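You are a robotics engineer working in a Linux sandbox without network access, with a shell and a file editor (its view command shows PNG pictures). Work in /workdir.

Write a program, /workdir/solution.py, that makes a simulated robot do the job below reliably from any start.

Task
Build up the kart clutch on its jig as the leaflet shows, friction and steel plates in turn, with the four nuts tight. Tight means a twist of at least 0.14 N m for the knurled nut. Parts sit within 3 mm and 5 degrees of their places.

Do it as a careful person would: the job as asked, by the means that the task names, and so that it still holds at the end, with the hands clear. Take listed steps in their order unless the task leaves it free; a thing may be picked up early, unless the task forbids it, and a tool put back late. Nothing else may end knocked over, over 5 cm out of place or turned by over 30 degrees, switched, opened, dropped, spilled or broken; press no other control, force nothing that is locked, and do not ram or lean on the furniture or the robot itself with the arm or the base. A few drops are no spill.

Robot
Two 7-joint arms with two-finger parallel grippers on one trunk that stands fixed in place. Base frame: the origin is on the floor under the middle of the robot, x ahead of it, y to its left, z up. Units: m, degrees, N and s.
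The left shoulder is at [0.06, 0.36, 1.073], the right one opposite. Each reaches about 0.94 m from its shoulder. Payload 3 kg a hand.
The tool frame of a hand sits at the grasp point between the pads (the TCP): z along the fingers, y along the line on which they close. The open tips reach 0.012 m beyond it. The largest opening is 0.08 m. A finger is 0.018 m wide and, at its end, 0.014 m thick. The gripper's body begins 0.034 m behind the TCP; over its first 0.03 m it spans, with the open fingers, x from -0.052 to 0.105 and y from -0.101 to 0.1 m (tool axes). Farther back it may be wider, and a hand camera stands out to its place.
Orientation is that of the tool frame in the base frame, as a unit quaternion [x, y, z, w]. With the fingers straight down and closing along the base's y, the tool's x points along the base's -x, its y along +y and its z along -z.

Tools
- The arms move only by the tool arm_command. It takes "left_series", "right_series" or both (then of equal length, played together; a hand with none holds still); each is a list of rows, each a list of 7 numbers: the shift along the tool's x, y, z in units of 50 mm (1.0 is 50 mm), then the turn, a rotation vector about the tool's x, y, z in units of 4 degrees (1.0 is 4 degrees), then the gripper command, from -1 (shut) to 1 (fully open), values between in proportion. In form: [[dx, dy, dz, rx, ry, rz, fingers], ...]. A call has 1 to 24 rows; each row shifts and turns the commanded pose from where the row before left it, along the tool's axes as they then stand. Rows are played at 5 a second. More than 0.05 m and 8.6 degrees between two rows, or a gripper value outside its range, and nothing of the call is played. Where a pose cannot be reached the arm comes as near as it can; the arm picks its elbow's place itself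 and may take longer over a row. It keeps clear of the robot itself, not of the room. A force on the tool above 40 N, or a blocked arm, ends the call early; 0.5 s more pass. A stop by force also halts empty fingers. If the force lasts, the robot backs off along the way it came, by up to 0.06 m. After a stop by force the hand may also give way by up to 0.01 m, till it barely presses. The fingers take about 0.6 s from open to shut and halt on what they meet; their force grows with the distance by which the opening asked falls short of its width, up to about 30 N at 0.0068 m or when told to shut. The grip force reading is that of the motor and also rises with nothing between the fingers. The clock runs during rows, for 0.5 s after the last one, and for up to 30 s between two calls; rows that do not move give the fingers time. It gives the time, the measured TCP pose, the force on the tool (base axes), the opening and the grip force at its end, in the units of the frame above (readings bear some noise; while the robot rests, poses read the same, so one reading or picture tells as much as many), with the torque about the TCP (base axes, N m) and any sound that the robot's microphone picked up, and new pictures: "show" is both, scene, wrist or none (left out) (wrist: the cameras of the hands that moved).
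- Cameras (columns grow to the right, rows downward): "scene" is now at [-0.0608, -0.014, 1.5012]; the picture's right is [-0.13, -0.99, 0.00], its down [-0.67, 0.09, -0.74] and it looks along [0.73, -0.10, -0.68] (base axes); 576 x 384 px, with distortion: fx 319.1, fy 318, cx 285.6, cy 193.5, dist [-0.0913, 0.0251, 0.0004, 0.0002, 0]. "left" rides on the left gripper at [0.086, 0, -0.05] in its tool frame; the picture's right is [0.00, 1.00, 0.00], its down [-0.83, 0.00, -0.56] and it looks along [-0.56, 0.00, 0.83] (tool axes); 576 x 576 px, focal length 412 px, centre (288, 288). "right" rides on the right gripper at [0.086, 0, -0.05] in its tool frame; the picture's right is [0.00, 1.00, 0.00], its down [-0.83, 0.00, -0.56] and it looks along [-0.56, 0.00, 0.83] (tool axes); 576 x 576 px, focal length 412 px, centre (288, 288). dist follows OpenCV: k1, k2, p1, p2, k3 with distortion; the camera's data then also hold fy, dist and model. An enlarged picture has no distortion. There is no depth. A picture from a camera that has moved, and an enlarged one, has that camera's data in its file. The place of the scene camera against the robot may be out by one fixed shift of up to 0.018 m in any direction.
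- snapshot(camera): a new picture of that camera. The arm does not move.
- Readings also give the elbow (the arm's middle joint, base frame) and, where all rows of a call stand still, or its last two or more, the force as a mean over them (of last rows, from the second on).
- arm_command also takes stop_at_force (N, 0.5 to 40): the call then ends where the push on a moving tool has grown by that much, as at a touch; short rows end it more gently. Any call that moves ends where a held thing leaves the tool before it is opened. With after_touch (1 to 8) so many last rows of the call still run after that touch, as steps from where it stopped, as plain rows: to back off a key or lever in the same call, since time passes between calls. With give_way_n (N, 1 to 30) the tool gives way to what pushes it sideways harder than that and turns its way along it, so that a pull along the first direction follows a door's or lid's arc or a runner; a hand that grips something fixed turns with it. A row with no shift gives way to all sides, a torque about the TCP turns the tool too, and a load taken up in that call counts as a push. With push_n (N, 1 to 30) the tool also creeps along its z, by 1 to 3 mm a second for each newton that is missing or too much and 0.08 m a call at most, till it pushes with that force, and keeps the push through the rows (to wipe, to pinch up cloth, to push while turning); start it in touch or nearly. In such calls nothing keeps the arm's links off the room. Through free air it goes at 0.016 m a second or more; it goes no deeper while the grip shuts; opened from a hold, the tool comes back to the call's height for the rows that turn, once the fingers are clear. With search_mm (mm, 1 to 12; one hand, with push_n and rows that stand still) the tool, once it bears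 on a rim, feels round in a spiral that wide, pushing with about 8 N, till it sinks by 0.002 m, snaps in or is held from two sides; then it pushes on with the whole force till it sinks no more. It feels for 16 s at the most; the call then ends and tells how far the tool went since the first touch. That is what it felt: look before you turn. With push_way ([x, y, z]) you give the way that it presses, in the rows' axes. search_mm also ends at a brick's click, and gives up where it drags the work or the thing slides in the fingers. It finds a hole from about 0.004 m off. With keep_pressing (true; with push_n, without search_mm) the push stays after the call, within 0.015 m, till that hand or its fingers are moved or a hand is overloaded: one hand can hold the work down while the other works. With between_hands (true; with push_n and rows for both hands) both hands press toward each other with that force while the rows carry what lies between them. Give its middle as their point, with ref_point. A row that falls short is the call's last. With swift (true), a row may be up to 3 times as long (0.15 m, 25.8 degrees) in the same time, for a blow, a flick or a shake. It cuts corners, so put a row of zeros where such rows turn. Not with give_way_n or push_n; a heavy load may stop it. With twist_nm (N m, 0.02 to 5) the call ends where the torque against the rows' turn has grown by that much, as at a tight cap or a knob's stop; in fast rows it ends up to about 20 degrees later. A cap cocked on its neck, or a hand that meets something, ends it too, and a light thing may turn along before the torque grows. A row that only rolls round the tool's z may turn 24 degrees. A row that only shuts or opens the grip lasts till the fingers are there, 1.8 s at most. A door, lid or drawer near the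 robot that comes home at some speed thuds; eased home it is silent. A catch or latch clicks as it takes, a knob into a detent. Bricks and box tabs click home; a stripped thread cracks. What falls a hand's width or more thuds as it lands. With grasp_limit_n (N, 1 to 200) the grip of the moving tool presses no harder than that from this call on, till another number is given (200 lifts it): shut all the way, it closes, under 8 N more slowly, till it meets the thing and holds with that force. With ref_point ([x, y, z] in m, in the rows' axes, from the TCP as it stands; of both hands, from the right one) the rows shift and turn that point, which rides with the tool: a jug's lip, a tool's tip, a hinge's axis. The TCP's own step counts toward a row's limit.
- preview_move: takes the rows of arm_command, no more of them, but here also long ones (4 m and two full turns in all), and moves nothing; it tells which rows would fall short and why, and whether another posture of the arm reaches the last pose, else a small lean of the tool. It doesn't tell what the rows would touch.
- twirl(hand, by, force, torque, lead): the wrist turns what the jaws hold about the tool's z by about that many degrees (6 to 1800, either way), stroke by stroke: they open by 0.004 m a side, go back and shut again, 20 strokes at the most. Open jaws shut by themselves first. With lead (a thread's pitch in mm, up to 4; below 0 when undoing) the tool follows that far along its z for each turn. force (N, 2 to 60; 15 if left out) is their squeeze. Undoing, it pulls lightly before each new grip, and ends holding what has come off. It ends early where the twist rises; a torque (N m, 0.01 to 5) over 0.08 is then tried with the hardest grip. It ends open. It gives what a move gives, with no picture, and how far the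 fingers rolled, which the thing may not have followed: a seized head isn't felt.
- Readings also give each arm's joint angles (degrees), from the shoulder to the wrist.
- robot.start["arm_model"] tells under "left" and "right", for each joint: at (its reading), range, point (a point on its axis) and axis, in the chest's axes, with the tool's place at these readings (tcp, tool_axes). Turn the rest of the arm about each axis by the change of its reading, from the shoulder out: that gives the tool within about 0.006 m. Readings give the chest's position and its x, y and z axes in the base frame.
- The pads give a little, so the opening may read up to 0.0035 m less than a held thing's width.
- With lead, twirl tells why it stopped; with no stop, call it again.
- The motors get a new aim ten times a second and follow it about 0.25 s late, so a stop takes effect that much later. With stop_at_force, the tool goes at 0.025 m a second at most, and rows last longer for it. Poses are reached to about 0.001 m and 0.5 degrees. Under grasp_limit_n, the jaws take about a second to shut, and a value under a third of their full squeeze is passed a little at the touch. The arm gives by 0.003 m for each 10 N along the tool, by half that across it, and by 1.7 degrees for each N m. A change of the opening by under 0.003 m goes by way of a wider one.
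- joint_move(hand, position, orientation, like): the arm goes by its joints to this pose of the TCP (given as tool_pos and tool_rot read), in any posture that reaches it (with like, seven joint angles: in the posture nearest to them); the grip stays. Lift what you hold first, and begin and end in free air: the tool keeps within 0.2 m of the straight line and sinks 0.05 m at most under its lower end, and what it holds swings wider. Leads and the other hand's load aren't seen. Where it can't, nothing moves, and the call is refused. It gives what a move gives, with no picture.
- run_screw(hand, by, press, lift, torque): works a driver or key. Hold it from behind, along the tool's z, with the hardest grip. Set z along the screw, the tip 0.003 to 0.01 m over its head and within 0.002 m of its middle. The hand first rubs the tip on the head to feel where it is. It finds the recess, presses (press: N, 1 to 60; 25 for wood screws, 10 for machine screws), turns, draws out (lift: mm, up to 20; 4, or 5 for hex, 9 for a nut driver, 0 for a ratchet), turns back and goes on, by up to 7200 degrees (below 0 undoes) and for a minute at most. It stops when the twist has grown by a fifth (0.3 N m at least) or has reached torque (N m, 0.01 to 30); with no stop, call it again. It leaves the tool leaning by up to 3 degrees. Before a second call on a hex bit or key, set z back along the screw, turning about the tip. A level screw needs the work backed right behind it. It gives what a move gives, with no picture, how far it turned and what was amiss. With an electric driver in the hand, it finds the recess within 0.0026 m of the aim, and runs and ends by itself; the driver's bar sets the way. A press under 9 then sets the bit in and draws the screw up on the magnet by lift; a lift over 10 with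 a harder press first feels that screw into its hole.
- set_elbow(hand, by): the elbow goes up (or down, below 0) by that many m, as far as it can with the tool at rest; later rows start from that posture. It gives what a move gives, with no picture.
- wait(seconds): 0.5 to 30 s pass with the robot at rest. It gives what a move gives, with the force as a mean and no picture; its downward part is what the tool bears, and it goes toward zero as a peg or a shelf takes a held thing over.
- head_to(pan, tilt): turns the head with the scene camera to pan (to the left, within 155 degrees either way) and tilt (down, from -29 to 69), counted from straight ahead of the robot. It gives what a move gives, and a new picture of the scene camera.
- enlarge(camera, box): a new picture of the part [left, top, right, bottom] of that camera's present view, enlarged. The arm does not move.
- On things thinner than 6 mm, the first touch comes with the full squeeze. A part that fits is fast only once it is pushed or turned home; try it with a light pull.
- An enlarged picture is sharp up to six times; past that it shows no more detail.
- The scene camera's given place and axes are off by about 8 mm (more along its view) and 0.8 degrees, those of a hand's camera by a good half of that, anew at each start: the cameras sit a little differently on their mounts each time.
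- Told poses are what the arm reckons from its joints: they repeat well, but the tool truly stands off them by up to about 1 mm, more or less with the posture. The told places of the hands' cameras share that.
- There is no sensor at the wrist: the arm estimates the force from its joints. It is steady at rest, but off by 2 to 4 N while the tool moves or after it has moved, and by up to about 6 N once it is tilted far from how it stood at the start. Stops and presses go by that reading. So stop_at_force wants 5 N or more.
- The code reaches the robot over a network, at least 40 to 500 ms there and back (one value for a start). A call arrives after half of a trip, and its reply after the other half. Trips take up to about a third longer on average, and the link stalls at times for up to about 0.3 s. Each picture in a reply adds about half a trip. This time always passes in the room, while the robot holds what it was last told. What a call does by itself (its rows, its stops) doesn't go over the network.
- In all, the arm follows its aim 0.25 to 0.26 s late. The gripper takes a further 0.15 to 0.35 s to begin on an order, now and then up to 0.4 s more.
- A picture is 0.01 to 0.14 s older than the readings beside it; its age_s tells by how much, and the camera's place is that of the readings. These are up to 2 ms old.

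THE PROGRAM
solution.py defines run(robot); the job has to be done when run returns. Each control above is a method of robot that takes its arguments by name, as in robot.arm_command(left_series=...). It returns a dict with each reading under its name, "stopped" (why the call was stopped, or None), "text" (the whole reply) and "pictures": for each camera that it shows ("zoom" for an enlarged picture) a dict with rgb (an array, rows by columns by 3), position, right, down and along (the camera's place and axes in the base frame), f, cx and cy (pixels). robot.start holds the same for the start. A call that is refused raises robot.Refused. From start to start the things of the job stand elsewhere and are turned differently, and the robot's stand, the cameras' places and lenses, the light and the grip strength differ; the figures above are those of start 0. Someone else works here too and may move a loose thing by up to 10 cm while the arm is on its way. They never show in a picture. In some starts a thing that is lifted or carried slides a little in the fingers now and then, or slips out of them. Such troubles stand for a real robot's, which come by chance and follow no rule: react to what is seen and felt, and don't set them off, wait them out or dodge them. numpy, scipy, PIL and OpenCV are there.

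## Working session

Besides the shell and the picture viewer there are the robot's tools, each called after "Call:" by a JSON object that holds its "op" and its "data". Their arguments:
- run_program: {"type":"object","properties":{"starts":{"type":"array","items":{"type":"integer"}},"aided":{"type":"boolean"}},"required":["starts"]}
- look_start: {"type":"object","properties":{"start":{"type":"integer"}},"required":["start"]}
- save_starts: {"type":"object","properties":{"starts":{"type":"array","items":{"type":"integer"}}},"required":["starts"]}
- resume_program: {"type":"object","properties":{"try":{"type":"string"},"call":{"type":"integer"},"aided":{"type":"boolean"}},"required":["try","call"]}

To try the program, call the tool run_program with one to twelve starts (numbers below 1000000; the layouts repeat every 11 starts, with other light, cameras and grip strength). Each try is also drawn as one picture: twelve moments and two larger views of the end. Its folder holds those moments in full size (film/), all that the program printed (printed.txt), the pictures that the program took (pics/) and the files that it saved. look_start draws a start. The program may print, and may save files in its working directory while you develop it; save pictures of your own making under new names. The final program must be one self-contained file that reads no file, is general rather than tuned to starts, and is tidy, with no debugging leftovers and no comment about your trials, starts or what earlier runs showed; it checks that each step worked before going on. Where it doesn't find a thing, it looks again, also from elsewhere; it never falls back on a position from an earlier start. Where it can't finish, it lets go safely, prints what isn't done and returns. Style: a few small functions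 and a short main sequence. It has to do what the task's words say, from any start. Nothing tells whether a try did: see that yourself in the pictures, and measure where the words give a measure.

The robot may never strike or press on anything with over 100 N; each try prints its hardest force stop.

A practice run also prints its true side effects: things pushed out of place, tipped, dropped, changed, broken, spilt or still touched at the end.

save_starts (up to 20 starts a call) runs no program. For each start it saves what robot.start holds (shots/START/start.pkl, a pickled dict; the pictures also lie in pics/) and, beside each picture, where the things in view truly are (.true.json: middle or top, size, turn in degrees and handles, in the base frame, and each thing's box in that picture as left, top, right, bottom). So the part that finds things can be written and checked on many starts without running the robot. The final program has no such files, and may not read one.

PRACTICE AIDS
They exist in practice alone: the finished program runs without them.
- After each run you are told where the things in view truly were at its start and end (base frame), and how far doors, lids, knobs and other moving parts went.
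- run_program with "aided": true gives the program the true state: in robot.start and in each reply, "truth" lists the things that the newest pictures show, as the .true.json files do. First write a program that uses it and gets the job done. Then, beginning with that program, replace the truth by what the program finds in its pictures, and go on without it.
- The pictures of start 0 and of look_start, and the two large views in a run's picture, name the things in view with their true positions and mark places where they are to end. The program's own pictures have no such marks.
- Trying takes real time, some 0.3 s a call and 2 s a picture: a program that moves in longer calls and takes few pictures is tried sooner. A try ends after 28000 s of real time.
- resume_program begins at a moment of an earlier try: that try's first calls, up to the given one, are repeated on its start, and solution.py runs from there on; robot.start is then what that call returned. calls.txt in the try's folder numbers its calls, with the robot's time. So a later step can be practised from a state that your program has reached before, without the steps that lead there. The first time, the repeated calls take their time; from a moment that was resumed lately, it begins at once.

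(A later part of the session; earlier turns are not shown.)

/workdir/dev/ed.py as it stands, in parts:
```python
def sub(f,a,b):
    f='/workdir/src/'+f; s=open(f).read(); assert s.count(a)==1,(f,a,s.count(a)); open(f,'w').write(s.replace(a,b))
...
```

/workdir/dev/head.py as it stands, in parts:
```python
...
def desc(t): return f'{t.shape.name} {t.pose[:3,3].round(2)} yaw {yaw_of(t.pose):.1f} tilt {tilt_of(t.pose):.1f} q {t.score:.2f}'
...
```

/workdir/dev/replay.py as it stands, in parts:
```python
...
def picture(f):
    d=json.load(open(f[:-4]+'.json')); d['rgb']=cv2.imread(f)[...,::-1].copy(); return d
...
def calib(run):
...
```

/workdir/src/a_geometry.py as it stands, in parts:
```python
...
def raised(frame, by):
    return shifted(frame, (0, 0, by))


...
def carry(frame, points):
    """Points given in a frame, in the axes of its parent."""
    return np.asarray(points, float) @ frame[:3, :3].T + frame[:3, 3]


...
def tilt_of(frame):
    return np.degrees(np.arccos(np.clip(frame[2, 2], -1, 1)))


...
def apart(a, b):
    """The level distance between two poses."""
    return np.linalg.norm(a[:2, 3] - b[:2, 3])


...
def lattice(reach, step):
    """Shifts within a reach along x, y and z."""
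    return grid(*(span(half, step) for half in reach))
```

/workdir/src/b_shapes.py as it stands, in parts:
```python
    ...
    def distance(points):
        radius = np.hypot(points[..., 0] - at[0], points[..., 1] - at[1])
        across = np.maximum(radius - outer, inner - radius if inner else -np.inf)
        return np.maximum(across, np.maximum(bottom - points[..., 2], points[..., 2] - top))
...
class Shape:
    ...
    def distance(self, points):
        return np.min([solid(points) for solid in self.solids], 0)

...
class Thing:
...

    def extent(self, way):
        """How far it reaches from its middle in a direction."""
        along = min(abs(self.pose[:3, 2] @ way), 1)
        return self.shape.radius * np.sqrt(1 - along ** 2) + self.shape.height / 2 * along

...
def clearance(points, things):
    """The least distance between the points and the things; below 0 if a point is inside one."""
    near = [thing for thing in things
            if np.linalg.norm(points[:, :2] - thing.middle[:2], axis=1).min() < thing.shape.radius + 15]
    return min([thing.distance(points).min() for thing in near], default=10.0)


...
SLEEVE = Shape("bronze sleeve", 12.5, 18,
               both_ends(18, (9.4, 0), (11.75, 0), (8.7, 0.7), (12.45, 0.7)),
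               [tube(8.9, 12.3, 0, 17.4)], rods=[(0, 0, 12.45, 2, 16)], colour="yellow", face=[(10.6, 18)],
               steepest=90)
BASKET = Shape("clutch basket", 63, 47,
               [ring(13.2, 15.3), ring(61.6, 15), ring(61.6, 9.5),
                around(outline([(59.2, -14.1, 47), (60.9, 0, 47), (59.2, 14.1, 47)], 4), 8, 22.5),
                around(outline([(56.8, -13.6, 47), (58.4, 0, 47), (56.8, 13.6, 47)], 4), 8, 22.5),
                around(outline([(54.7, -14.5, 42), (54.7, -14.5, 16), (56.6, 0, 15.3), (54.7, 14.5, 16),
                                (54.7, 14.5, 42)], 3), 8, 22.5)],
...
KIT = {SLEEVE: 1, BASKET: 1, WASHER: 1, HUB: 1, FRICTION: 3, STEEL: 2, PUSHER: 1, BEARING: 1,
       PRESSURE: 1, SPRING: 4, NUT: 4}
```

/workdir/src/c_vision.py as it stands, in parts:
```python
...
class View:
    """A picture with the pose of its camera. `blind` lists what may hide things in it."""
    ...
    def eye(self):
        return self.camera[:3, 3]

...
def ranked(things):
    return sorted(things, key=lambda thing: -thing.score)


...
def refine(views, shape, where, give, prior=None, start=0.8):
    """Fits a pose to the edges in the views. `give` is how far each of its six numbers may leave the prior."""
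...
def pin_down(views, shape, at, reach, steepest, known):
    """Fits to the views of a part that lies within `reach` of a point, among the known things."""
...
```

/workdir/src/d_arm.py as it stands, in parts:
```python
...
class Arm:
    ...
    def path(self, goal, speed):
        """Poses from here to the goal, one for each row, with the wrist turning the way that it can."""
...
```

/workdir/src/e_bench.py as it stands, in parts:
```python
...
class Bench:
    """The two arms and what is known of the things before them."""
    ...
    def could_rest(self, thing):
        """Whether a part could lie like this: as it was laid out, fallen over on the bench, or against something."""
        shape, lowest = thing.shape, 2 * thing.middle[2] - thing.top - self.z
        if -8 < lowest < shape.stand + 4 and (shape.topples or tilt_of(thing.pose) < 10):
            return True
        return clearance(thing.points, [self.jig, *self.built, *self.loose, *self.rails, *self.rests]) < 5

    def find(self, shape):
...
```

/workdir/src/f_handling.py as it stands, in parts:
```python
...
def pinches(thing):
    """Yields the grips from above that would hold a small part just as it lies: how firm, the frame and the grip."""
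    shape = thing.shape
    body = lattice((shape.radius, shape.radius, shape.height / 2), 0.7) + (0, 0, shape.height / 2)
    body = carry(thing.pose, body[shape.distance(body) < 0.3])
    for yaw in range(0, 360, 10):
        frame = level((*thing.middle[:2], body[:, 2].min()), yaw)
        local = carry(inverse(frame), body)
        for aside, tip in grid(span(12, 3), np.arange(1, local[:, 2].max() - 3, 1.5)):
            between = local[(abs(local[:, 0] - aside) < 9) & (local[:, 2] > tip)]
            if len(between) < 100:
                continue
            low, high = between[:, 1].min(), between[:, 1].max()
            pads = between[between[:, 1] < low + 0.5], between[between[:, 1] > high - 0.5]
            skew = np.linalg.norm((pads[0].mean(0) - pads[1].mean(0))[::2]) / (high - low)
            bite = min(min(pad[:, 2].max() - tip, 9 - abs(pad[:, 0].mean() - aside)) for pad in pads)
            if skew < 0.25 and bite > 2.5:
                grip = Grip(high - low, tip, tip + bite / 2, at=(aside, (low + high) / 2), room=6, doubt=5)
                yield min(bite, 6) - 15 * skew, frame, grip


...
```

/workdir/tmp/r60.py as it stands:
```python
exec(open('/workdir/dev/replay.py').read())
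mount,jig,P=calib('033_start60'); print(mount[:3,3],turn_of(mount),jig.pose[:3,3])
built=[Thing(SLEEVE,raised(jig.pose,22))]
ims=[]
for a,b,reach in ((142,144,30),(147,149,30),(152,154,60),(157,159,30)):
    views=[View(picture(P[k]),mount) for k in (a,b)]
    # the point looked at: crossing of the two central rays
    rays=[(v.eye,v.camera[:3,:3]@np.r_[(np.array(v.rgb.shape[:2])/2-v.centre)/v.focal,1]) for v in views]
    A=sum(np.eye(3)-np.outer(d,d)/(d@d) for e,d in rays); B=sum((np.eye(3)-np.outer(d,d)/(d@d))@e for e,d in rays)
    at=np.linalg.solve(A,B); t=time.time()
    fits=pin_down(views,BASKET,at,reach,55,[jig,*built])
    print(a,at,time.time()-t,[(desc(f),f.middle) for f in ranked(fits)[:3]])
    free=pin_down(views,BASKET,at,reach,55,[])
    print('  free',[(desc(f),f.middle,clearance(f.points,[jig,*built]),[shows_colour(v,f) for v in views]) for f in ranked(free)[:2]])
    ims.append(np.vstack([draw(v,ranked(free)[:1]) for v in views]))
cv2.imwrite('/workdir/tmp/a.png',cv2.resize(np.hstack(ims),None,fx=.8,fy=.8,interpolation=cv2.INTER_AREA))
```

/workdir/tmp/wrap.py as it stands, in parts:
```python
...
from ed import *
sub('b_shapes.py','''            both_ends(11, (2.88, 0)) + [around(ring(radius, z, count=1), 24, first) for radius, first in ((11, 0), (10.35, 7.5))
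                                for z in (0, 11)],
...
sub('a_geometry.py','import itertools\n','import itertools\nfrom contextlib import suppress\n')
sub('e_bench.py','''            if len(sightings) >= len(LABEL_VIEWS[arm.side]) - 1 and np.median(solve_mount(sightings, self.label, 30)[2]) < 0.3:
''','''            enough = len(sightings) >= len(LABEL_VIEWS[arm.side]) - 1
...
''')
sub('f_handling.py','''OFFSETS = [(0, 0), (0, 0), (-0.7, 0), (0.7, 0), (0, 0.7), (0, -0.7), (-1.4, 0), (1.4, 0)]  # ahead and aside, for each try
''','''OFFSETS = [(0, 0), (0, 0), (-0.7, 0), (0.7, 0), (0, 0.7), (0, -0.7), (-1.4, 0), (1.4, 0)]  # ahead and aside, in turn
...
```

View /workdir/tmp/a.png

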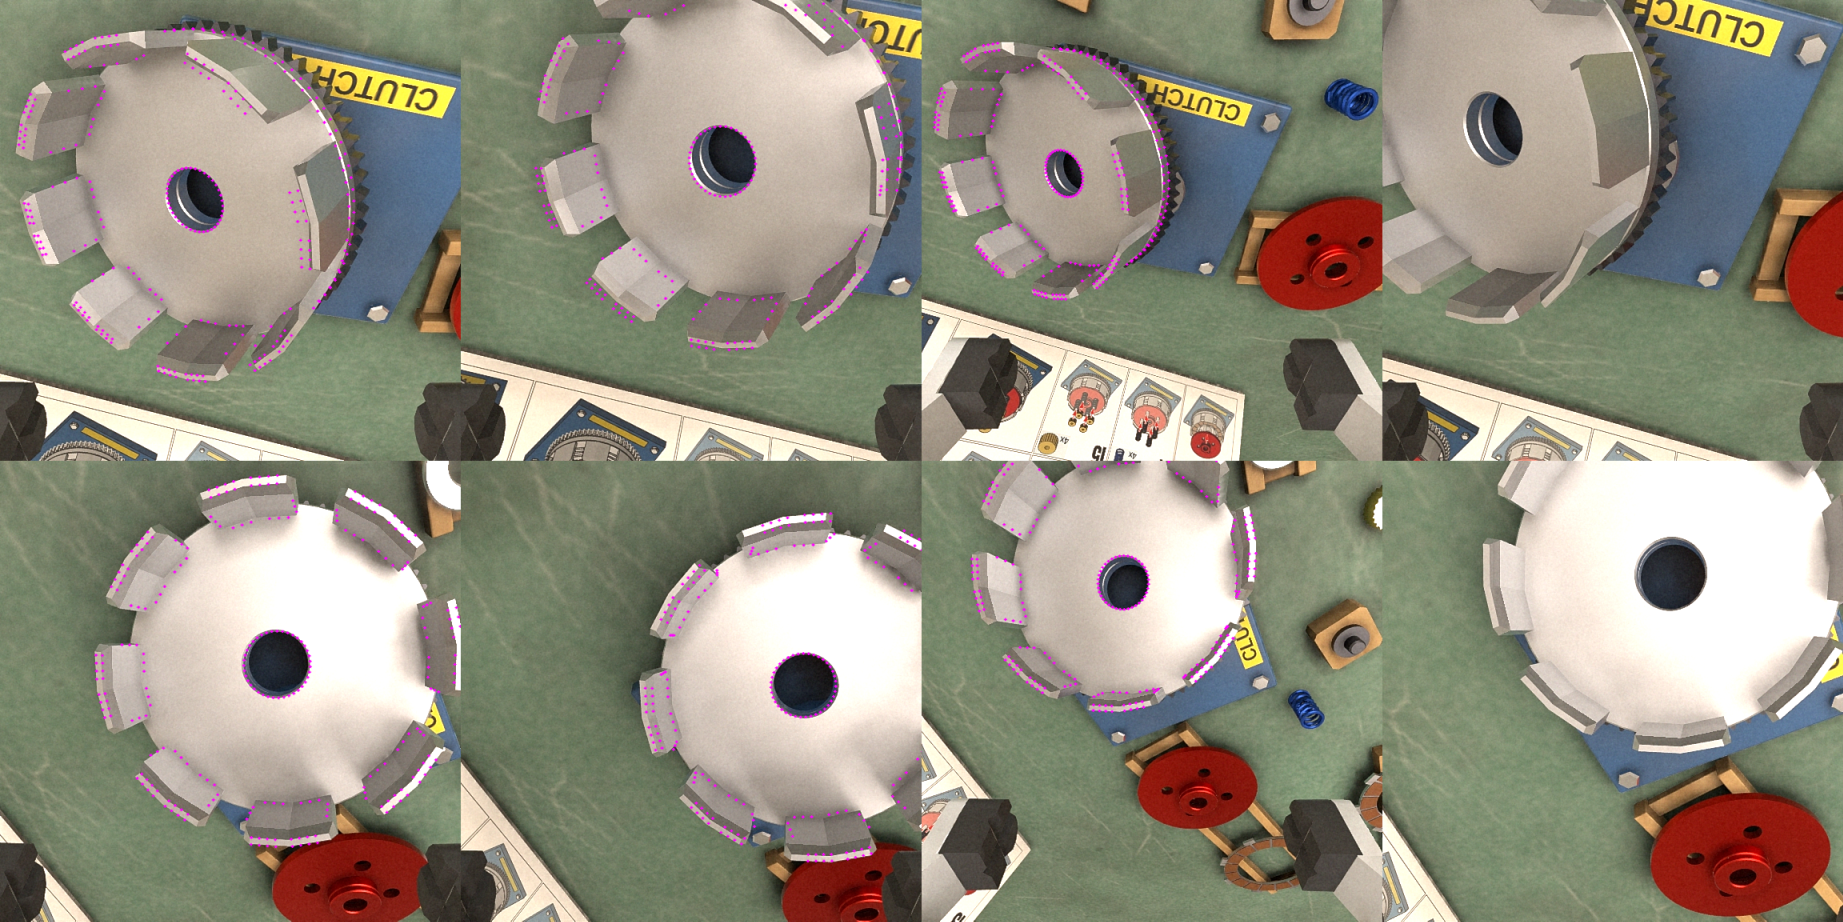

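```bash
cd /workdir && for r in 026_start11 026_start27 026_start32 031_start37 031_start39 031_start46 032_start49 032_start50 032_start51 032_start56; do echo "== $r"; n=$(grep -n "SETBACK.*\(missed\|not where\)" runs/$r/log.txt | head -1 | cut -d: -f1); sed -n "$((n-3)),$((n+12))p" runs/$r/log.txt | grep -v "survey\|seat" | cut -c1-220 | head -9; done
```

```text
== 026_start11
[58 132s w259] CK 1
[58 132s w259] PICK clutch basket right lean 0 merit 24.03 yaws -44 -23 tilt 0.0
[60 136s w263] hover clutch basket [ 865.78 -335.42  739.7 ] yaw -65.3 tilt 0.0 q 0.16 [10.38 -4.68 -0.  ] T[940, -329, 740, 787] y-114.0 t0
[60 136s w263] SETBACK the clutch basket is not where it was
[76 193s w352] examined clutch basket [ 939.63 -328.34  740.19] yaw 22.0 tilt 0.0 q 0.73 [0.84 0.81 0.49] True T[940, -329, 740, 787] y-114.0 t0
[76 193s w353] PICK clutch basket right lean 28 merit 17.49 yaws -45 0 tilt 0.0
[78 199s w360] hover clutch basket [ 939.72 -327.76  740.19] yaw -68.2 tilt 0.0 q 0.70 [ 0.09  0.57 -0.  ] T[940, -329, 740, 787] y-114.0 t0
[81 206s w365] shut 6.0 32.5 [-0.14 -0.71 -0.01] [-0.7 -1.4  0.7]
[84 210s w371] in hand clutch basket [ 835.31 -368.92  808.23] yaw -22.4 tilt 1.0 q 0.39 [ 0.08  0.08 -1.04] [-0.79 -0.18  0.42] T[834, -370, 807, 856] y-67.0 t1
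== 026_start27
[256 499s w753] CK 10
[256 499s w753] PICK release bearing right lean 4 merit 21.98 yaws 15 0 tilt 0.0
[259 504s w758] hover release bearing [ 636.12 -185.27  739.54] yaw 15.0 tilt 0.0 q 0.14 [ 0.4   5.26 -0.  ] T[627, -128, 740, 748] y-85.0 t0
[259 504s w758] SETBACK the release bearing is not where it was
[275 542s w809] examined release bearing [ 628.39 -127.69  738.04] yaw 0.0 tilt 0.0 q 0.79 [ 0.68  0.04 -1.56] True T[627, -128, 740, 748] y-85.0 t0
[275 542s w809] PICK release bearing right lean 4 merit 21.81 yaws 15 0 tilt 0.0
[278 548s w815] hover release bearing [ 629.15 -127.72  738.04] yaw 15.0 tilt 0.0 q 0.82 [ 0.76 -0.03  0.  ] T[627, -128, 740, 748] y-85.0 t0
[281 553s w820] shut 24.8 41.1 [-0.44  0.48  0.67] [-1.2  1.8  3.1]
[284 557s w830] in hand release bearing [ 835.77 -170.    852.9 ] yaw -0.3 tilt 0.1 q 0.71 [-0.43 -0.21  1.17] [ 0.11 -0.23  0.  ] T[834, -170, 854, 862] y-100.0 t0
== 026_start32
[297 528s w792] CK 12
[297 528s w794] PICK clutch spring right lean 14 merit 21.31 yaws 15 45 tilt 0.0
[300 534s w799] hover clutch spring [ 680.29 -151.29  740.  ] yaw 15.0 tilt 0.0 q 0.21 [ 4.    3.76 -0.  ] T[672, -101, 740, 768] y-105.0 t0
[300 534s w799] SETBACK the clutch spring is not where it was
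[316 565s w837] examined clutch spring [ 671.62 -100.59  740.96] yaw 0.0 tilt 0.0 q 0.66 [-0.35  0.22  0.96] True T[672, -101, 740, 768] y-105.0 t0
[316 565s w839] PICK clutch spring right lean 14 merit 21.31 yaws 15 45 tilt 0.0
[319 571s w844] hover clutch spring [ 669.08 -234.42  740.  ] yaw 15.0 tilt 0.0 q 0.69 [0.25 0.47 0.  ] T[669, -235, 740, 768] y-80.0 t0
[322 576s w848] shut 16.1 37.2 [-0.14  0.16  0.38] [ 0.7 -1.1  0.8]
[325 580s w855] in hand clutch spring [ 854.85 -151.04  852.46] yaw 44.9 tilt 0.2 q 0.70 [-0.32  0.56  0.16] [-0.25  0.27 -0.  ] T[855, -151, 852, 880] y-51.0 t1
== 031_start37
[56 122s w318] CK 1
[56 122s w319] PICK clutch basket right lean 0 merit 4.06 yaws -40 -22 tilt 0.0  5.8
[58 125s w325] hover clutch basket [ 849.94 -324.08  739.8 ] yaw 90.6 tilt 0.0 q 0.13 [ 3.95 -6.25 -0.  ] T[801, -381, 740, 787] y-108.0 t0
[58 125s w325] SETBACK the clutch basket is not where it was
[76 185s w495] examined clutch basket [ 800.86 -381.63  740.17] yaw 27.4 tilt 0.0 q 0.72 [ 0.93 -0.14  0.37] T[801, -381, 740, 787] y-108.0 t0 2 1
[76 185s w497] PICK clutch basket right lean 0 merit 4.3 yaws 5 -22 tilt 0.0  5.8
[78 189s w504] hover clutch basket [ 800.81 -381.53  740.17] yaw 27.4 tilt 0.0 q 0.72 [-0.05  0.1  -0.  ] T[801, -381, 740, 787] y-108.0 t0
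[81 195s w510] shut 5.9 38.2 [ 0.3  -0.68  0.43] [ 1.2 -1.4  0.8]
[84 198s w519] in hand clutch basket [ 834.65 -170.68  811.97] yaw -44.9 tilt 0.7 q 0.61 [-0.06 -0.52 -0.18] [ 0.19  0.08 -0.29] T[835, -170, 811, 859] y-136.0 t0
== 031_start39
[223 504s w939] hover friction plate [655.5  203.23 751.9 ] yaw 40.6 tilt 0.0 q 0.71 [-0.09  0.97  0.  ] T[655, 204, 752, 755] y-94.0 t0
[224 507s w942] line up [-0.58 -0.4   0.1 ]
[228 513s w949] shut 80.0 0.1 [ 0.42 -1.    2.42] [ 0.9 -1.   1.9]
[229 514s w950] SETBACK the fingers missed the friction plate
[251 576s w1060] examined friction plate [685.63 173.93 751.39] yaw -1.9 tilt 0.0 q 0.60 [ 0.02  0.63 -0.51] T[685, 175, 752, 756] y-95.0 t0 2 10
[251 576s w1060] PICK friction plate right lean 10 merit 12.52 yaws 43 0 tilt 0.0  53
[254 595s w1075] hover friction plate [685.87 174.24 751.39] yaw 40.2 tilt 0.0 q 0.67 [0.24 0.31 0.  ] T[685, 175, 752, 756] y-95.0 t0
[257 606s w1086] shut 56.0 0.1 [0.16 0.09 0.03] [0.9 0.4 1.5]
[259 609s w1091] DROP friction plate 0.6 [759.23   1.36 852.78]
== 031_start46
[193 372s w732] hover friction plate [669.65 195.74 751.9 ] yaw 39.0 tilt 0.0 q 0.72 [0.82 0.4  0.  ] T[669, 196, 752, 755] y-96.0 t0
[194 375s w734] line up [-0.69 -0.64 -0.4 ]
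[198 380s w739] shut 80.0 0.1 [0.21 0.26 2.12] [-0.1  0.6  1.4]
[199 381s w741] SETBACK the fingers missed the friction plate
[221 435s w831] examined friction plate [699.05 164.3  751.63] yaw -3.1 tilt 0.0 q 0.78 [ 0.08  0.17 -0.27] T[699, 164, 752, 756] y-93.0 t0 2 2
[223 443s w838] PICK friction plate left lean 0 merit 24.0 yaws 42 -8 tilt 0.0  53
[226 448s w844] hover friction plate [696.87 164.63 751.63] yaw -3.2 tilt 0.0 q 0.63 [-2.17  0.33 -0.  ] T[699, 164, 752, 756] y-93.0 t0
[229 458s w852] shut 56.0 0.1 [ 0.43  0.37 -0.13] [ 2.1  0.2 -0.1]
[232 462s w859] in hand friction plate [652.43  36.66 852.62] yaw -8.1 tilt 0.2 q 0.61 [ 0.81  0.47 -0.51] [-0.11  0.    0.09] T[653, 36, 853, 857] y-143.0 t0
== 032_start49
[83 166s w389] CK 1
[83 166s w390] PICK clutch basket right lean 0 merit 4.07 yaws -42 -22 tilt 0.0  5.8
[85 169s w394] hover clutch basket [ 858.88 -361.82  739.1 ] yaw 46.1 tilt 0.0 q 0.13 [ 4.29 -1.67 -0.  ] T[917, -341, 740, 787] y-62.0 t0
[85 169s w394] SETBACK the clutch basket is not where it was
[103 228s w543] examined release bearing [ 635.62 -195.    739.3 ] yaw 0.0 tilt 0.0 q 0.86 [-0.46  0.45  0.2 ] T[636, -195, 740, 748] y-95.0 t0 2 1
[107 234s w557] examined clutch basket [ 916.45 -340.83  739.42] yaw 27.1 tilt 0.0 q 0.73 [1.64 0.46 0.32] T[917, -341, 740, 787] y-62.0 t0 2 2
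[107 234s w557] PICK clutch basket right lean 18 merit 0.53 yaws -40 23 tilt 0.0  5.8
[109 240s w565] hover clutch basket [ 915.97 -340.05  739.42] yaw 28.2 tilt 0.0 q 0.74 [-0.48  0.77 -0.  ] T[917, -341, 740, 787] y-62.0 t0
[112 246s w570] shut 5.9 30.4 [-0.1  -0.48  0.09] [ 0.  -0.6  1.2]
== 032_start50
[428 892s w1419] CK 12
[428 892s w1423] PICK clutch spring right lean 14 merit 21.4 yaws 30 45 tilt 0.0  16
[431 899s w1430] hover clutch spring [690.47 -55.82 740.06] yaw 30.0 tilt 0.0 q 0.15 [-4.49 -5.56 -0.  ] T[681, -88, 740, 768] y-85.0 t0
[431 899s w1430] SETBACK the clutch spring is not where it was
[449 939s w1489] examined clutch spring [787.36 -40.28 740.02] yaw -0.0 tilt 0.0 q 0.65 [-0.16 -0.26 -0.28] T[788, -40, 740, 768] y-43.0 t0 2 1
[449 939s w1491] PICK clutch spring right lean 14 merit 21.39 yaws 15 45 tilt 0.0  16
[452 946s w1497] hover clutch spring [ 674.64 -247.14  740.3 ] yaw 0.0 tilt 0.0 q 0.62 [ 0.33 -0.23  0.  ] T[675, -247, 740, 768] y-113.0 t0
[455 952s w1502] shut 15.7 34.7 [-0.6   0.68 -0.22] [0.1 0.  1.4]
[456 953s w1503] DROP clutch spring 0.01 [ 674.35 -246.59  749.2 ]
== 032_start51
[99 248s w621] PICK bronze sleeve right lean 7 merit 22.87 yaws -30 15 tilt 0.0  24.2
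[101 253s w626] hover bronze sleeve [ 801.17 -152.52  749.28] yaw 0.0 tilt 0.0 q 0.21 [-2.34 -4.15 -0.  ] T[793, -176, 750, 768] y-138.0 t0
[101 253s w626] SETBACK the bronze sleeve is not where it was
[119 314s w815] examined bronze sleeve [ 792.63 -176.86  749.7 ] yaw 0.0 tilt 0.0 q 0.74 [-6.58 -0.27  7.1 ] T[793, -176, 750, 768] y-138.0 t0 2 1
[119 314s w816] PICK bronze sleeve right lean 7 merit 23.25 yaws 15 15 tilt 0.0  24.2
[121 318s w820] hover bronze sleeve [ 792.6  -176.82  749.7 ] yaw 0.0 tilt 0.0 q 0.76 [-0.04  0.04 -0.  ] T[793, -176, 750, 768] y-138.0 t0
[124 324s w824] shut 23.6 22.9 [-0.28  0.01  0.89] [-0.5  0.5  1.6]
[127 327s w829] in hand bronze sleeve [ 834.86 -172.18  810.89] yaw 14.9 tilt 0.1 q 0.79 [ 0.33 -0.8  -0.01] [0.07 0.15 0.  ] T[835, -171, 811, 830] y-137.0 t0
[127 327s w829] aim shaft 0.62 [-0.34 -0.55 -0.11]
== 032_start56
[58 134s w354] PICK release bearing right lean 0 merit 24.32 yaws 15 15 tilt 0.0  24.8
[60 141s w360] hover release bearing [ 742.46 -224.13  739.72] yaw -0.0 tilt 0.0 q 0.83 [ 0.17 -0.07 -0.  ] T[743, -224, 740, 748] y-67.0 t0
[63 148s w365] shut 0.0 27.4 [ 0.34 -0.07  0.18] [-0.2  0.4  0.8]
[64 149s w367] SETBACK the fingers missed the release bearing
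[78 201s w519] examined release bearing [ 716.06 -184.07  739.9 ] yaw 0.0 tilt 0.0 q 0.80 [ 0.56 -0.33 -0.3 ] T[717, -184, 740, 748] y-75.0 t0 2 1
[78 201s w536] PICK release bearing right lean 0 merit 24.28 yaws 60 15 tilt 0.0  24.8
[80 208s w542] hover release bearing [ 716.46 -184.3   739.9 ] yaw 0.0 tilt 0.0 q 0.82 [ 0.39 -0.23 -0.  ] T[717, -184, 740, 748] y-75.0 t0
[83 214s w549] shut 25.0 36.3 [ 0.04 -0.2   0.5 ] [-1.1  0.9  0.8]
[86 218s w556] in hand release bearing [ 673.6  -209.39  810.11] yaw 15.0 tilt 0.3 q 0.80 [-0.44  0.7  -0.19] [ 0.1  -0.13  0.  ] T[674, -210, 811, 819] y-120.0 t0
```

```bash
cd /workdir && cat dev/t_drop2.py; cat dev/brief.py; cat dev/t_steps.py; cat dev/mk2.py; nproc; free -g
```

```text
DROPS={}
_lower=lower
def lower(bench, plan, held, entry, slack, guide):
    key=len(bench.built)
    if key in DROPS and plan.thing.shape is STEPS[key].shape:
        u=DROPS.pop(key); arm=plan.arm
        tool=plan.end@inverse(held); here=arm.pose
        up=bench.safe_height()-plan.start[2,3]; top=raised(tool,bench.safe_height()-plan.end[2,3])
        if u<0.3: arm.move(raised(here,up*u/0.3+3),150)
        elif u<0.8:
            arm.move(raised(here,up),150); p=arm.path(top,230); n=max(2,int(len(p)*(u-0.3)/0.5))
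            arm.play(p[:n])
        else:
            bring_over(bench,plan,held,plan.end); arm.move(raised(top,-(u-0.8)/0.2*max(top[2,3]-tool[2,3]-entry-3,0)),100)
        note('DROP',plan.thing.shape.name,u,(arm.pose@held)[:3,3])
        arm.set_gap(plan.grip.width+plan.grip.room); arm.move(arm.pose,settle=3)
        raise Setback('it was dropped for a test')
    return _lower(bench, plan, held, entry, slack, guide)
def screw_down(plan, axis, seat): pass
for s in STEPS:
    if s.shape is NUT: s.seat=s.release; s.release=0.0
ATTEMPTS=4
_run=run
def run(robot):
    rng=np.random.default_rng(int(robot.start['pictures']['scene']['rgb'].sum())+SEED)
    for k in range(20):
        if rng.random()<(0.25 if STEPS[k].shape.large else 0.55 if k<12 else 0.4): DROPS[k]=rng.random()
    note('drops',{k:round(v,2) for k,v in DROPS.items()})
    _run(robot)
SEED=3
import sys,re,glob
for f in sorted(glob.glob(f'/workdir/runs/{sys.argv[1]}*/log.txt')):
    full=len(sys.argv)>2
    print('==',f.split('/')[-2]); out=[]; odd=False
    def flush():
        if out and (full or odd): print(' '.join(out))
    for l in open(f):
        m=re.match(r'\[(\d+) (\d+)s w\d+\] (.*)',l); t=m.group(3) if m else l.strip()
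        v=re.findall(r'\[([^\]]*)\]',t); q=re.search(r' q (\S+)',t); tl=re.search(r'tilt (\S+)',t)
        if t.startswith('PICK'):
            flush(); odd=False; out=[m.group(1),re.sub(r'knurled |clutch | merit.*|ight|eft| lean','',t[5:])]
        elif t.startswith('hover'):
            d=[float(x) for x in v[1].split()]; out.append('h'+q.group(1)); 
            if float(q.group(1))<0.5 or max(map(abs,d))>3: odd=True; out.append(str(d))
        elif t.startswith('shut'): out.append('gap'+t.split()[1])
        elif t.startswith('in hand'):
            out.append('i'+q.group(1)+' dz'+v[1].split()[2]+' t'+tl.group(1)); odd|=float(q.group(1))<0.45 or abs(float(v[1].split()[2]))>1.8 or float(tl.group(1))>2.5
        elif t.startswith('lowered') or t.startswith('searched'):
            out.append(t[:3].upper()+'('+','.join(v[0].split())+') F'+v[1].split()[2]); odd|=float(v[0].split()[2])>1.9
        elif t.startswith('seat'):
            out.append('s'+q.group(1)+' dz'+v[1].split()[2]+' t'+tl.group(1)); odd|=float(q.group(1))<0.48 or abs(float(v[1].split()[2]))>1.4 or float(tl.group(1))>2 or 'False' in t
        elif t.startswith('aim'): out.append('A'+t.split()[2]+'('+','.join(v[0].split())+')'); odd|=float(t.split()[2])<0.4
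        elif t.startswith('examined'): out.append('\n    X '+re.sub(r' +',' ',t[9:])); odd=True
        elif t.startswith('SETBACK'): out.append('<<'+t[8:70]+'>>'); odd=True
        elif t.startswith('line'): out.append('lu')
        elif t.startswith('test'): out.append('{'+t.split()[1]+''.join(x.strip()[0] for x in v[0].split(','))+'}'); odd|=v[0].count('True')<2
        elif t.startswith(('stroke','CK','  again','calib','jig')): pass
        elif t.startswith('survey'):
            out.append('S'+t.split()[1]); odd|=t.split()[1]!='20'
        elif t.startswith('TEXT'): out.append('TEXT:'+t[-45:]); odd=True
        elif t.startswith('The clutch is'): flush(); out=[]; print('DONE')
        else: out.append('<<'+t[:110]+'>>'); odd=True
    flush()
    print('  ',open(f[:-7]+'printed.txt').read().strip().split('\n')[-1][:160] if glob.glob(f[:-7]+'printed.txt') else '')

def run(robot):
    bench,param=resume(robot)
    try:
        for step in STEPS[len(bench.built):int(param)]:
            build_in(bench, step)
            checkpoint(bench, str(len(bench.built)))
        print('steps done')
    except (Setback, Missing) as trouble:
        print('Stopped',trouble)
# usage: mk2.py tail.py run:ck[:call[:param]] ...   builds solution.py with several checkpoints, chosen by the clock
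import sys,glob,base64,pickle,py_compile,os
src=''.join(open(f).read() for f in sorted(glob.glob('/workdir/src/*.py'))+['/workdir/dev/head.py',sys.argv[1]])
states=[]
for a in sys.argv[2:]:
    run,ck,*rest=a.split(':'); raw=open(f'/workdir/runs/{run}/ck_{ck}.pkl','rb').read()
    call=int(rest[0]) if rest and rest[0] else pickle.loads(raw)['calls']
    clock=[float(l.split()[1]) for l in open(f'/workdir/runs/{run}/calls.txt') if l.split()[0]==str(call)][0]
    states.append((clock,call,rest[1] if len(rest)>1 else '',base64.b64encode(raw).decode())); print(run,'call',call,'clock',clock)
src+=f'\nSTATES={states!r}\n'+'''
def resume(robot):
    global STATE
    clock,call,param,STATE=min(STATES,key=lambda s:abs(s[0]-robot.start['clock']))
    robot=Counted(robot); b,_=restore(robot,Bench); CALLS[0]=call; TRUTH[0]=robot.start.get('truth')
    return b,param
'''
open('/workdir/solution.py','w').write(src); py_compile.compile('/workdir/solution.py',doraise=True)
2
               total        used        free      shared  buff/cache   available
Mem:               3           0           2           0           0           3
Swap:              0           0           0
```

```bash
cd /workdir && cat > tmp/e.py <<'EOF'
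import sys; sys.path.insert(0,'/workdir/dev')
from ed import *
sub('b_shapes.py','''    def extent(self, way):''','''    def body(self, step):
        """Points that fill it, `step` apart."""
        shape = self.shape
        points = lattice((shape.radius, shape.radius, shape.height / 2), step) + (0, 0, shape.height / 2)
        return carry(self.pose, points[shape.distance(points) < 0.43 * step])

    def extent(self, way):''')
sub('f_handling.py','''    shape = thing.shape
    body = lattice((shape.radius, shape.radius, shape.height / 2), 0.7) + (0, 0, shape.height / 2)
    body = carry(thing.pose, body[shape.distance(body) < 0.3])
''','''    body = thing.body(0.7)
''')
sub('e_bench.py','''        if -8 < lowest < shape.stand + 4 and (shape.topples or tilt_of(thing.pose) < 10):
            return True
        return clearance(thing.points, [self.jig, *self.built, *self.loose, *self.rails, *self.rests]) < 5
''','''        if -8 < lowest < shape.stand + 4 and (shape.topples or tilt_of(thing.pose) < 10 or thing.score > 0.56):
            return True
        others = [self.jig, *self.built, *self.loose, *self.rails, *self.rests]
        return clearance(np.vstack([thing.points, thing.body(2.5)]), others) < 5
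''')
EOF
python3 tmp/e.py && cat >> tmp/r60.py <<'EOF'
b=Bench.__new__(Bench); b.z=740; b.jig=jig; b.built=built; b.loose=[]; b.rails=[]; b.rests=[]
views=[View(picture(P[k]),mount) for k in (152,154)]
for f in pin_down(views,BASKET,np.array([834,-170,800.]),60,55,[jig,*built]): print(desc(f),b.could_rest(f),clearance(f.body(2.5),[jig]))
for s in KIT: print(s.name,len(Thing(s,np.eye(4)).body(2.5)))
EOF
sed -i 's/for a,b,reach in (.*$/for a,b,reach in ((152,154,60),):/' tmp/r60.py; python3 tmp/r60.py
```

```text
[1.88 1.32 4.51] [ 0.1  -0.47 -0.09] [ 834.76 -169.13  740.01]
152 [ 833.75 -169.6   805.89] 9.922218561172485 [('clutch basket [ 824.59 -215.74  770.38] yaw 3.4 tilt 28.5 q 0.64', array([ 823.17, -226.85,  791.04])), ('clutch basket [ 828.4  -215.54  765.97] yaw 2.1 tilt 28.9 q 0.45', array([ 823.86, -225.95,  786.55])), ('clutch basket [ 823.27 -215.3   770.7 ] yaw -2.4 tilt 29.8 q 0.43', array([ 823.85, -226.96,  791.09]))]
  free [('clutch basket [ 824.59 -215.74  770.38] yaw 3.4 tilt 28.5 q 0.64', array([ 823.17, -226.85,  791.04]), np.float64(12.65359340512839), [np.True_, np.True_]), ('clutch basket [ 828.4  -215.54  765.97] yaw 2.1 tilt 28.9 q 0.45', array([ 823.86, -225.95,  786.55]), np.float64(2.0945635730961385), [np.True_, np.True_])]
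clutch basket [ 824.65 -215.7   770.34] yaw 3.3 tilt 28.5 q 0.64 True 1.6023625440557225
clutch basket [ 826.98 -215.77  767.13] yaw 2.2 tilt 26.2 q 0.45 True -2.1356898429178943
clutch basket [ 824.61 -215.16  770.99] yaw -2.4 tilt 30.5 q 0.50 True 3.0618334620089627
clutch basket [ 827.42 -219.22  762.27] yaw 0.8 tilt 13.7 q 0.35 True -6.226829301857549
clutch basket [ 826.46 -215.22  771.22] yaw 33.5 tilt 32.8 q 0.39 True -1.6205357010685475
clutch basket [ 819.42 -217.15  770.27] yaw 1.3 tilt 26.7 q 0.34 True -2.8280789415042715
bronze sleeve 480
clutch basket 17328
thrust washer 148
clutch hub 5946
friction plate 1576
steel plate 756
pusher 333
release bearing 264
pressure plate 4964
clutch spring 384
knurled nut 340
```

```bash
cd /workdir && cat > tmp/r60b.py <<'EOF'
exec(open('/workdir/dev/replay.py').read())
mount,jig,P=calib('033_start60')
built=[Thing(SLEEVE,raised(jig.pose,22))]
for a,b,reach,at in ((142,144,30,(856,-202,752)),(147,149,30,(876,-227,753)),(162,164,30,(850,-215,752)),(174,176,30,(850,-215,752)),(184,186,60,(834,-170,805))):
    views=[View(picture(P[k]),mount) for k in (a,b)]
    fits=ranked(pin_down(views,BASKET,np.array(at,float),reach,55,[jig,*built]))
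    f=fits[0]; print(a,desc(f))
    for s in (2,4):
        g=f
        for i in range(3):
            t=time.time(); g=refine(views,BASKET,g.pose,(3,3,3,5,5,5),start=s); print('   ',s,desc(g),round(time.time()-t,2))
EOF
python3 tmp/r60b.py
```

```text
142 clutch basket [ 824.17 -215.07  770.64] yaw 3.8 tilt 31.2 q 0.56
    2 clutch basket [ 824.37 -215.47  770.42] yaw 3.7 tilt 30.2 q 0.58 0.03
    2 clutch basket [ 824.71 -215.78  770.07] yaw 3.4 tilt 29.2 q 0.63 0.03
    2 clutch basket [ 824.89 -215.79  769.89] yaw 3.3 tilt 28.9 q 0.64 0.03
    4 clutch basket [ 824.73 -215.79  770.02] yaw 3.4 tilt 29.0 q 0.63 0.03
    4 clutch basket [ 824.93 -215.89  769.8 ] yaw 3.2 tilt 28.5 q 0.65 0.03
    4 clutch basket [ 824.93 -215.9   769.8 ] yaw 3.2 tilt 28.5 q 0.65 0.03
147 clutch basket [ 827.49 -216.6   768.61] yaw 2.0 tilt 26.1 q 0.48
    2 clutch basket [ 827.12 -216.79  768.88] yaw 2.2 tilt 25.8 q 0.49 0.03
    2 clutch basket [ 826.87 -216.75  768.95] yaw 2.1 tilt 25.7 q 0.49 0.02
    2 clutch basket [ 826.52 -216.68  769.09] yaw 2.0 tilt 25.8 q 0.49 0.03
    4 clutch basket [ 826.15 -216.65  769.29] yaw 2.2 tilt 26.2 q 0.52 0.03
    4 clutch basket [ 825.94 -216.43  769.8 ] yaw 2.6 tilt 27.8 q 0.56 0.03
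    4 clutch basket [ 824.98 -215.96  769.77] yaw 3.2 tilt 28.4 q 0.66 0.03
162 clutch basket [ 826.51 -216.03  769.55] yaw 2.6 tilt 27.5 q 0.58
    2 clutch basket [ 825.96 -215.96  769.66] yaw 2.7 tilt 27.6 q 0.59 0.03
    2 clutch basket [ 825.37 -215.78  769.95] yaw 3.0 tilt 28.4 q 0.62 0.03
    2 clutch basket [ 824.83 -215.6   769.95] yaw 3.3 tilt 28.6 q 0.66 0.03
    4 clutch basket [ 825.38 -215.85  769.92] yaw 3.1 tilt 28.2 q 0.62 0.03
    4 clutch basket [ 824.84 -215.57  769.94] yaw 3.3 tilt 28.6 q 0.66 0.03
    4 clutch basket [ 824.84 -215.57  769.94] yaw 3.3 tilt 28.6 q 0.66 0.03
174 clutch basket [ 826.51 -216.42  769.71] yaw 2.3 tilt 27.6 q 0.55
    2 clutch basket [ 825.76 -216.16  769.61] yaw 2.6 tilt 27.6 q 0.57 0.03
    2 clutch basket [ 824.93 -215.9   769.84] yaw 3.1 tilt 28.2 q 0.64 0.03
    2 clutch basket [ 824.84 -215.7   769.79] yaw 3.2 tilt 28.5 q 0.64 0.03
    4 clutch basket [ 825.09 -216.02  769.86] yaw 3.0 tilt 28.0 q 0.62 0.03
    4 clutch basket [ 824.82 -215.69  769.78] yaw 3.2 tilt 28.5 q 0.64 0.03
    4 clutch basket [ 824.81 -215.68  769.78] yaw 3.2 tilt 28.5 q 0.64 0.03
184 clutch basket [ 824.75 -215.9   770.2 ] yaw 3.2 tilt 28.3 q 0.63
    2 clutch basket [ 824.88 -215.83  770.1 ] yaw 3.2 tilt 28.3 q 0.64 0.03
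    2 clutch basket [ 824.88 -215.83  770.1 ] yaw 3.2 tilt 28.3 q 0.64 0.03
    2 clutch basket [ 824.88 -215.83  770.1 ] yaw 3.2 tilt 28.3 q 0.64 0.03
    4 clutch basket [ 824.87 -215.81  770.1 ] yaw 3.4 tilt 28.3 q 0.64 0.03
    4 clutch basket [ 824.87 -215.8   770.1 ] yaw 3.5 tilt 28.4 q 0.65 0.03
    4 clutch basket [ 824.87 -215.8   770.1 ] yaw 3.6 tilt 28.4 q 0.65 0.03
```

```bash
cd /workdir && cat dev/regress.py; echo ----; cat dev/hunt4.py; ls runs/03[12]_*/k*.pkl | wc -l
```

```text
exec(open('/workdir/dev/lib.py').read())
import collections
R=collections.defaultdict(list)
for d in sorted(glob.glob('/workdir/runs/026*'))+sorted(glob.glob('/workdir/runs/027*'))[:4]:
    for l in open(d+'/log.txt'):
        w=l.split(); kind=w[3]
        if kind in('hover','in','seat','examined') and any(n in l for n in sys.argv[1:]):
            fs=glob.glob(f"{d}/k{int(w[0][1:]):04d}_*.pkl")
            if not fs: continue
            v,th=kept(fs[0]); t=th[0]
            if t.score<0.5: continue
            give={'hover':(9,9,0,0,0,0),'in':(0.9,0.9,2.5,2,2,0),'seat':(.5,.5,2,1.5,1.5,0),'examined':(3,3,3,5,5,5)}[kind]
            n=refine([v],t.shape,t.pose,give)
            R[t.shape.name,kind].append([t.score,n.score,*((n.pose[:3,3]-t.pose[:3,3])@np.array([v.camera[:3,0],np.cross((0,0,1),v.camera[:3,0]),(0,0,1)]).T),tilt_of(n.pose)-tilt_of(t.pose)])
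for k,r in sorted(R.items()):
    r=np.array(r); print(k,len(r),'q min',r[:,:2].min(0),'mean',r.mean(0),'maxabs',np.abs(r[:,2:]).max(0))
----
exec(open('/workdir/dev/lib.py').read())
import re
cases=[('031_start40',441,(752,-120,752),16),('031_start41',295,(813,-171,797),8),('031_start42',362,(812,-171,797),8),('031_start44',321,(838,-192,797),8),('030_start16',348,(731,-119,766),8)]
ims=[]
for run,c,at,reach in cases:
    fs=sorted(glob.glob(f'/workdir/runs/{run}/k{c:04d}_*.pkl')); d=pickle.load(open(fs[0],'rb'))
    views=[kept(f)[0] for f in fs]; shape=PUSHER; known=[unpack(p) for p in d['known']]
    t0=time.time()
    fits=ranked(pin_down(views,shape,np.array(at),reach,shape.steepest,known))
    print(run,c,round(time.time()-t0),'s'); [print('    ',desc(f),f.middle) for f in fits[:4]]; sys.stdout.flush()
    pickle.dump(pack(fits[0]),open(f'/workdir/tmp/stray_{run}.pkl','wb'))
    for v in views:
        u=v.project(fits[0].middle); h=int(20*v.scale(fits[0].middle)); k=384/(2*h)
        im=draw(v.behind(known),fits[:1],2.2,k); x,y=((u+.5)*k).astype(int); im=np.pad(im,((192,192),(192,192),(0,0)))
        ims.append(im[y:y+384,x:x+384])
sheet(ims[0::2]+ims[1::2],'/workdir/tmp/a.png',5,384)
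2490
```

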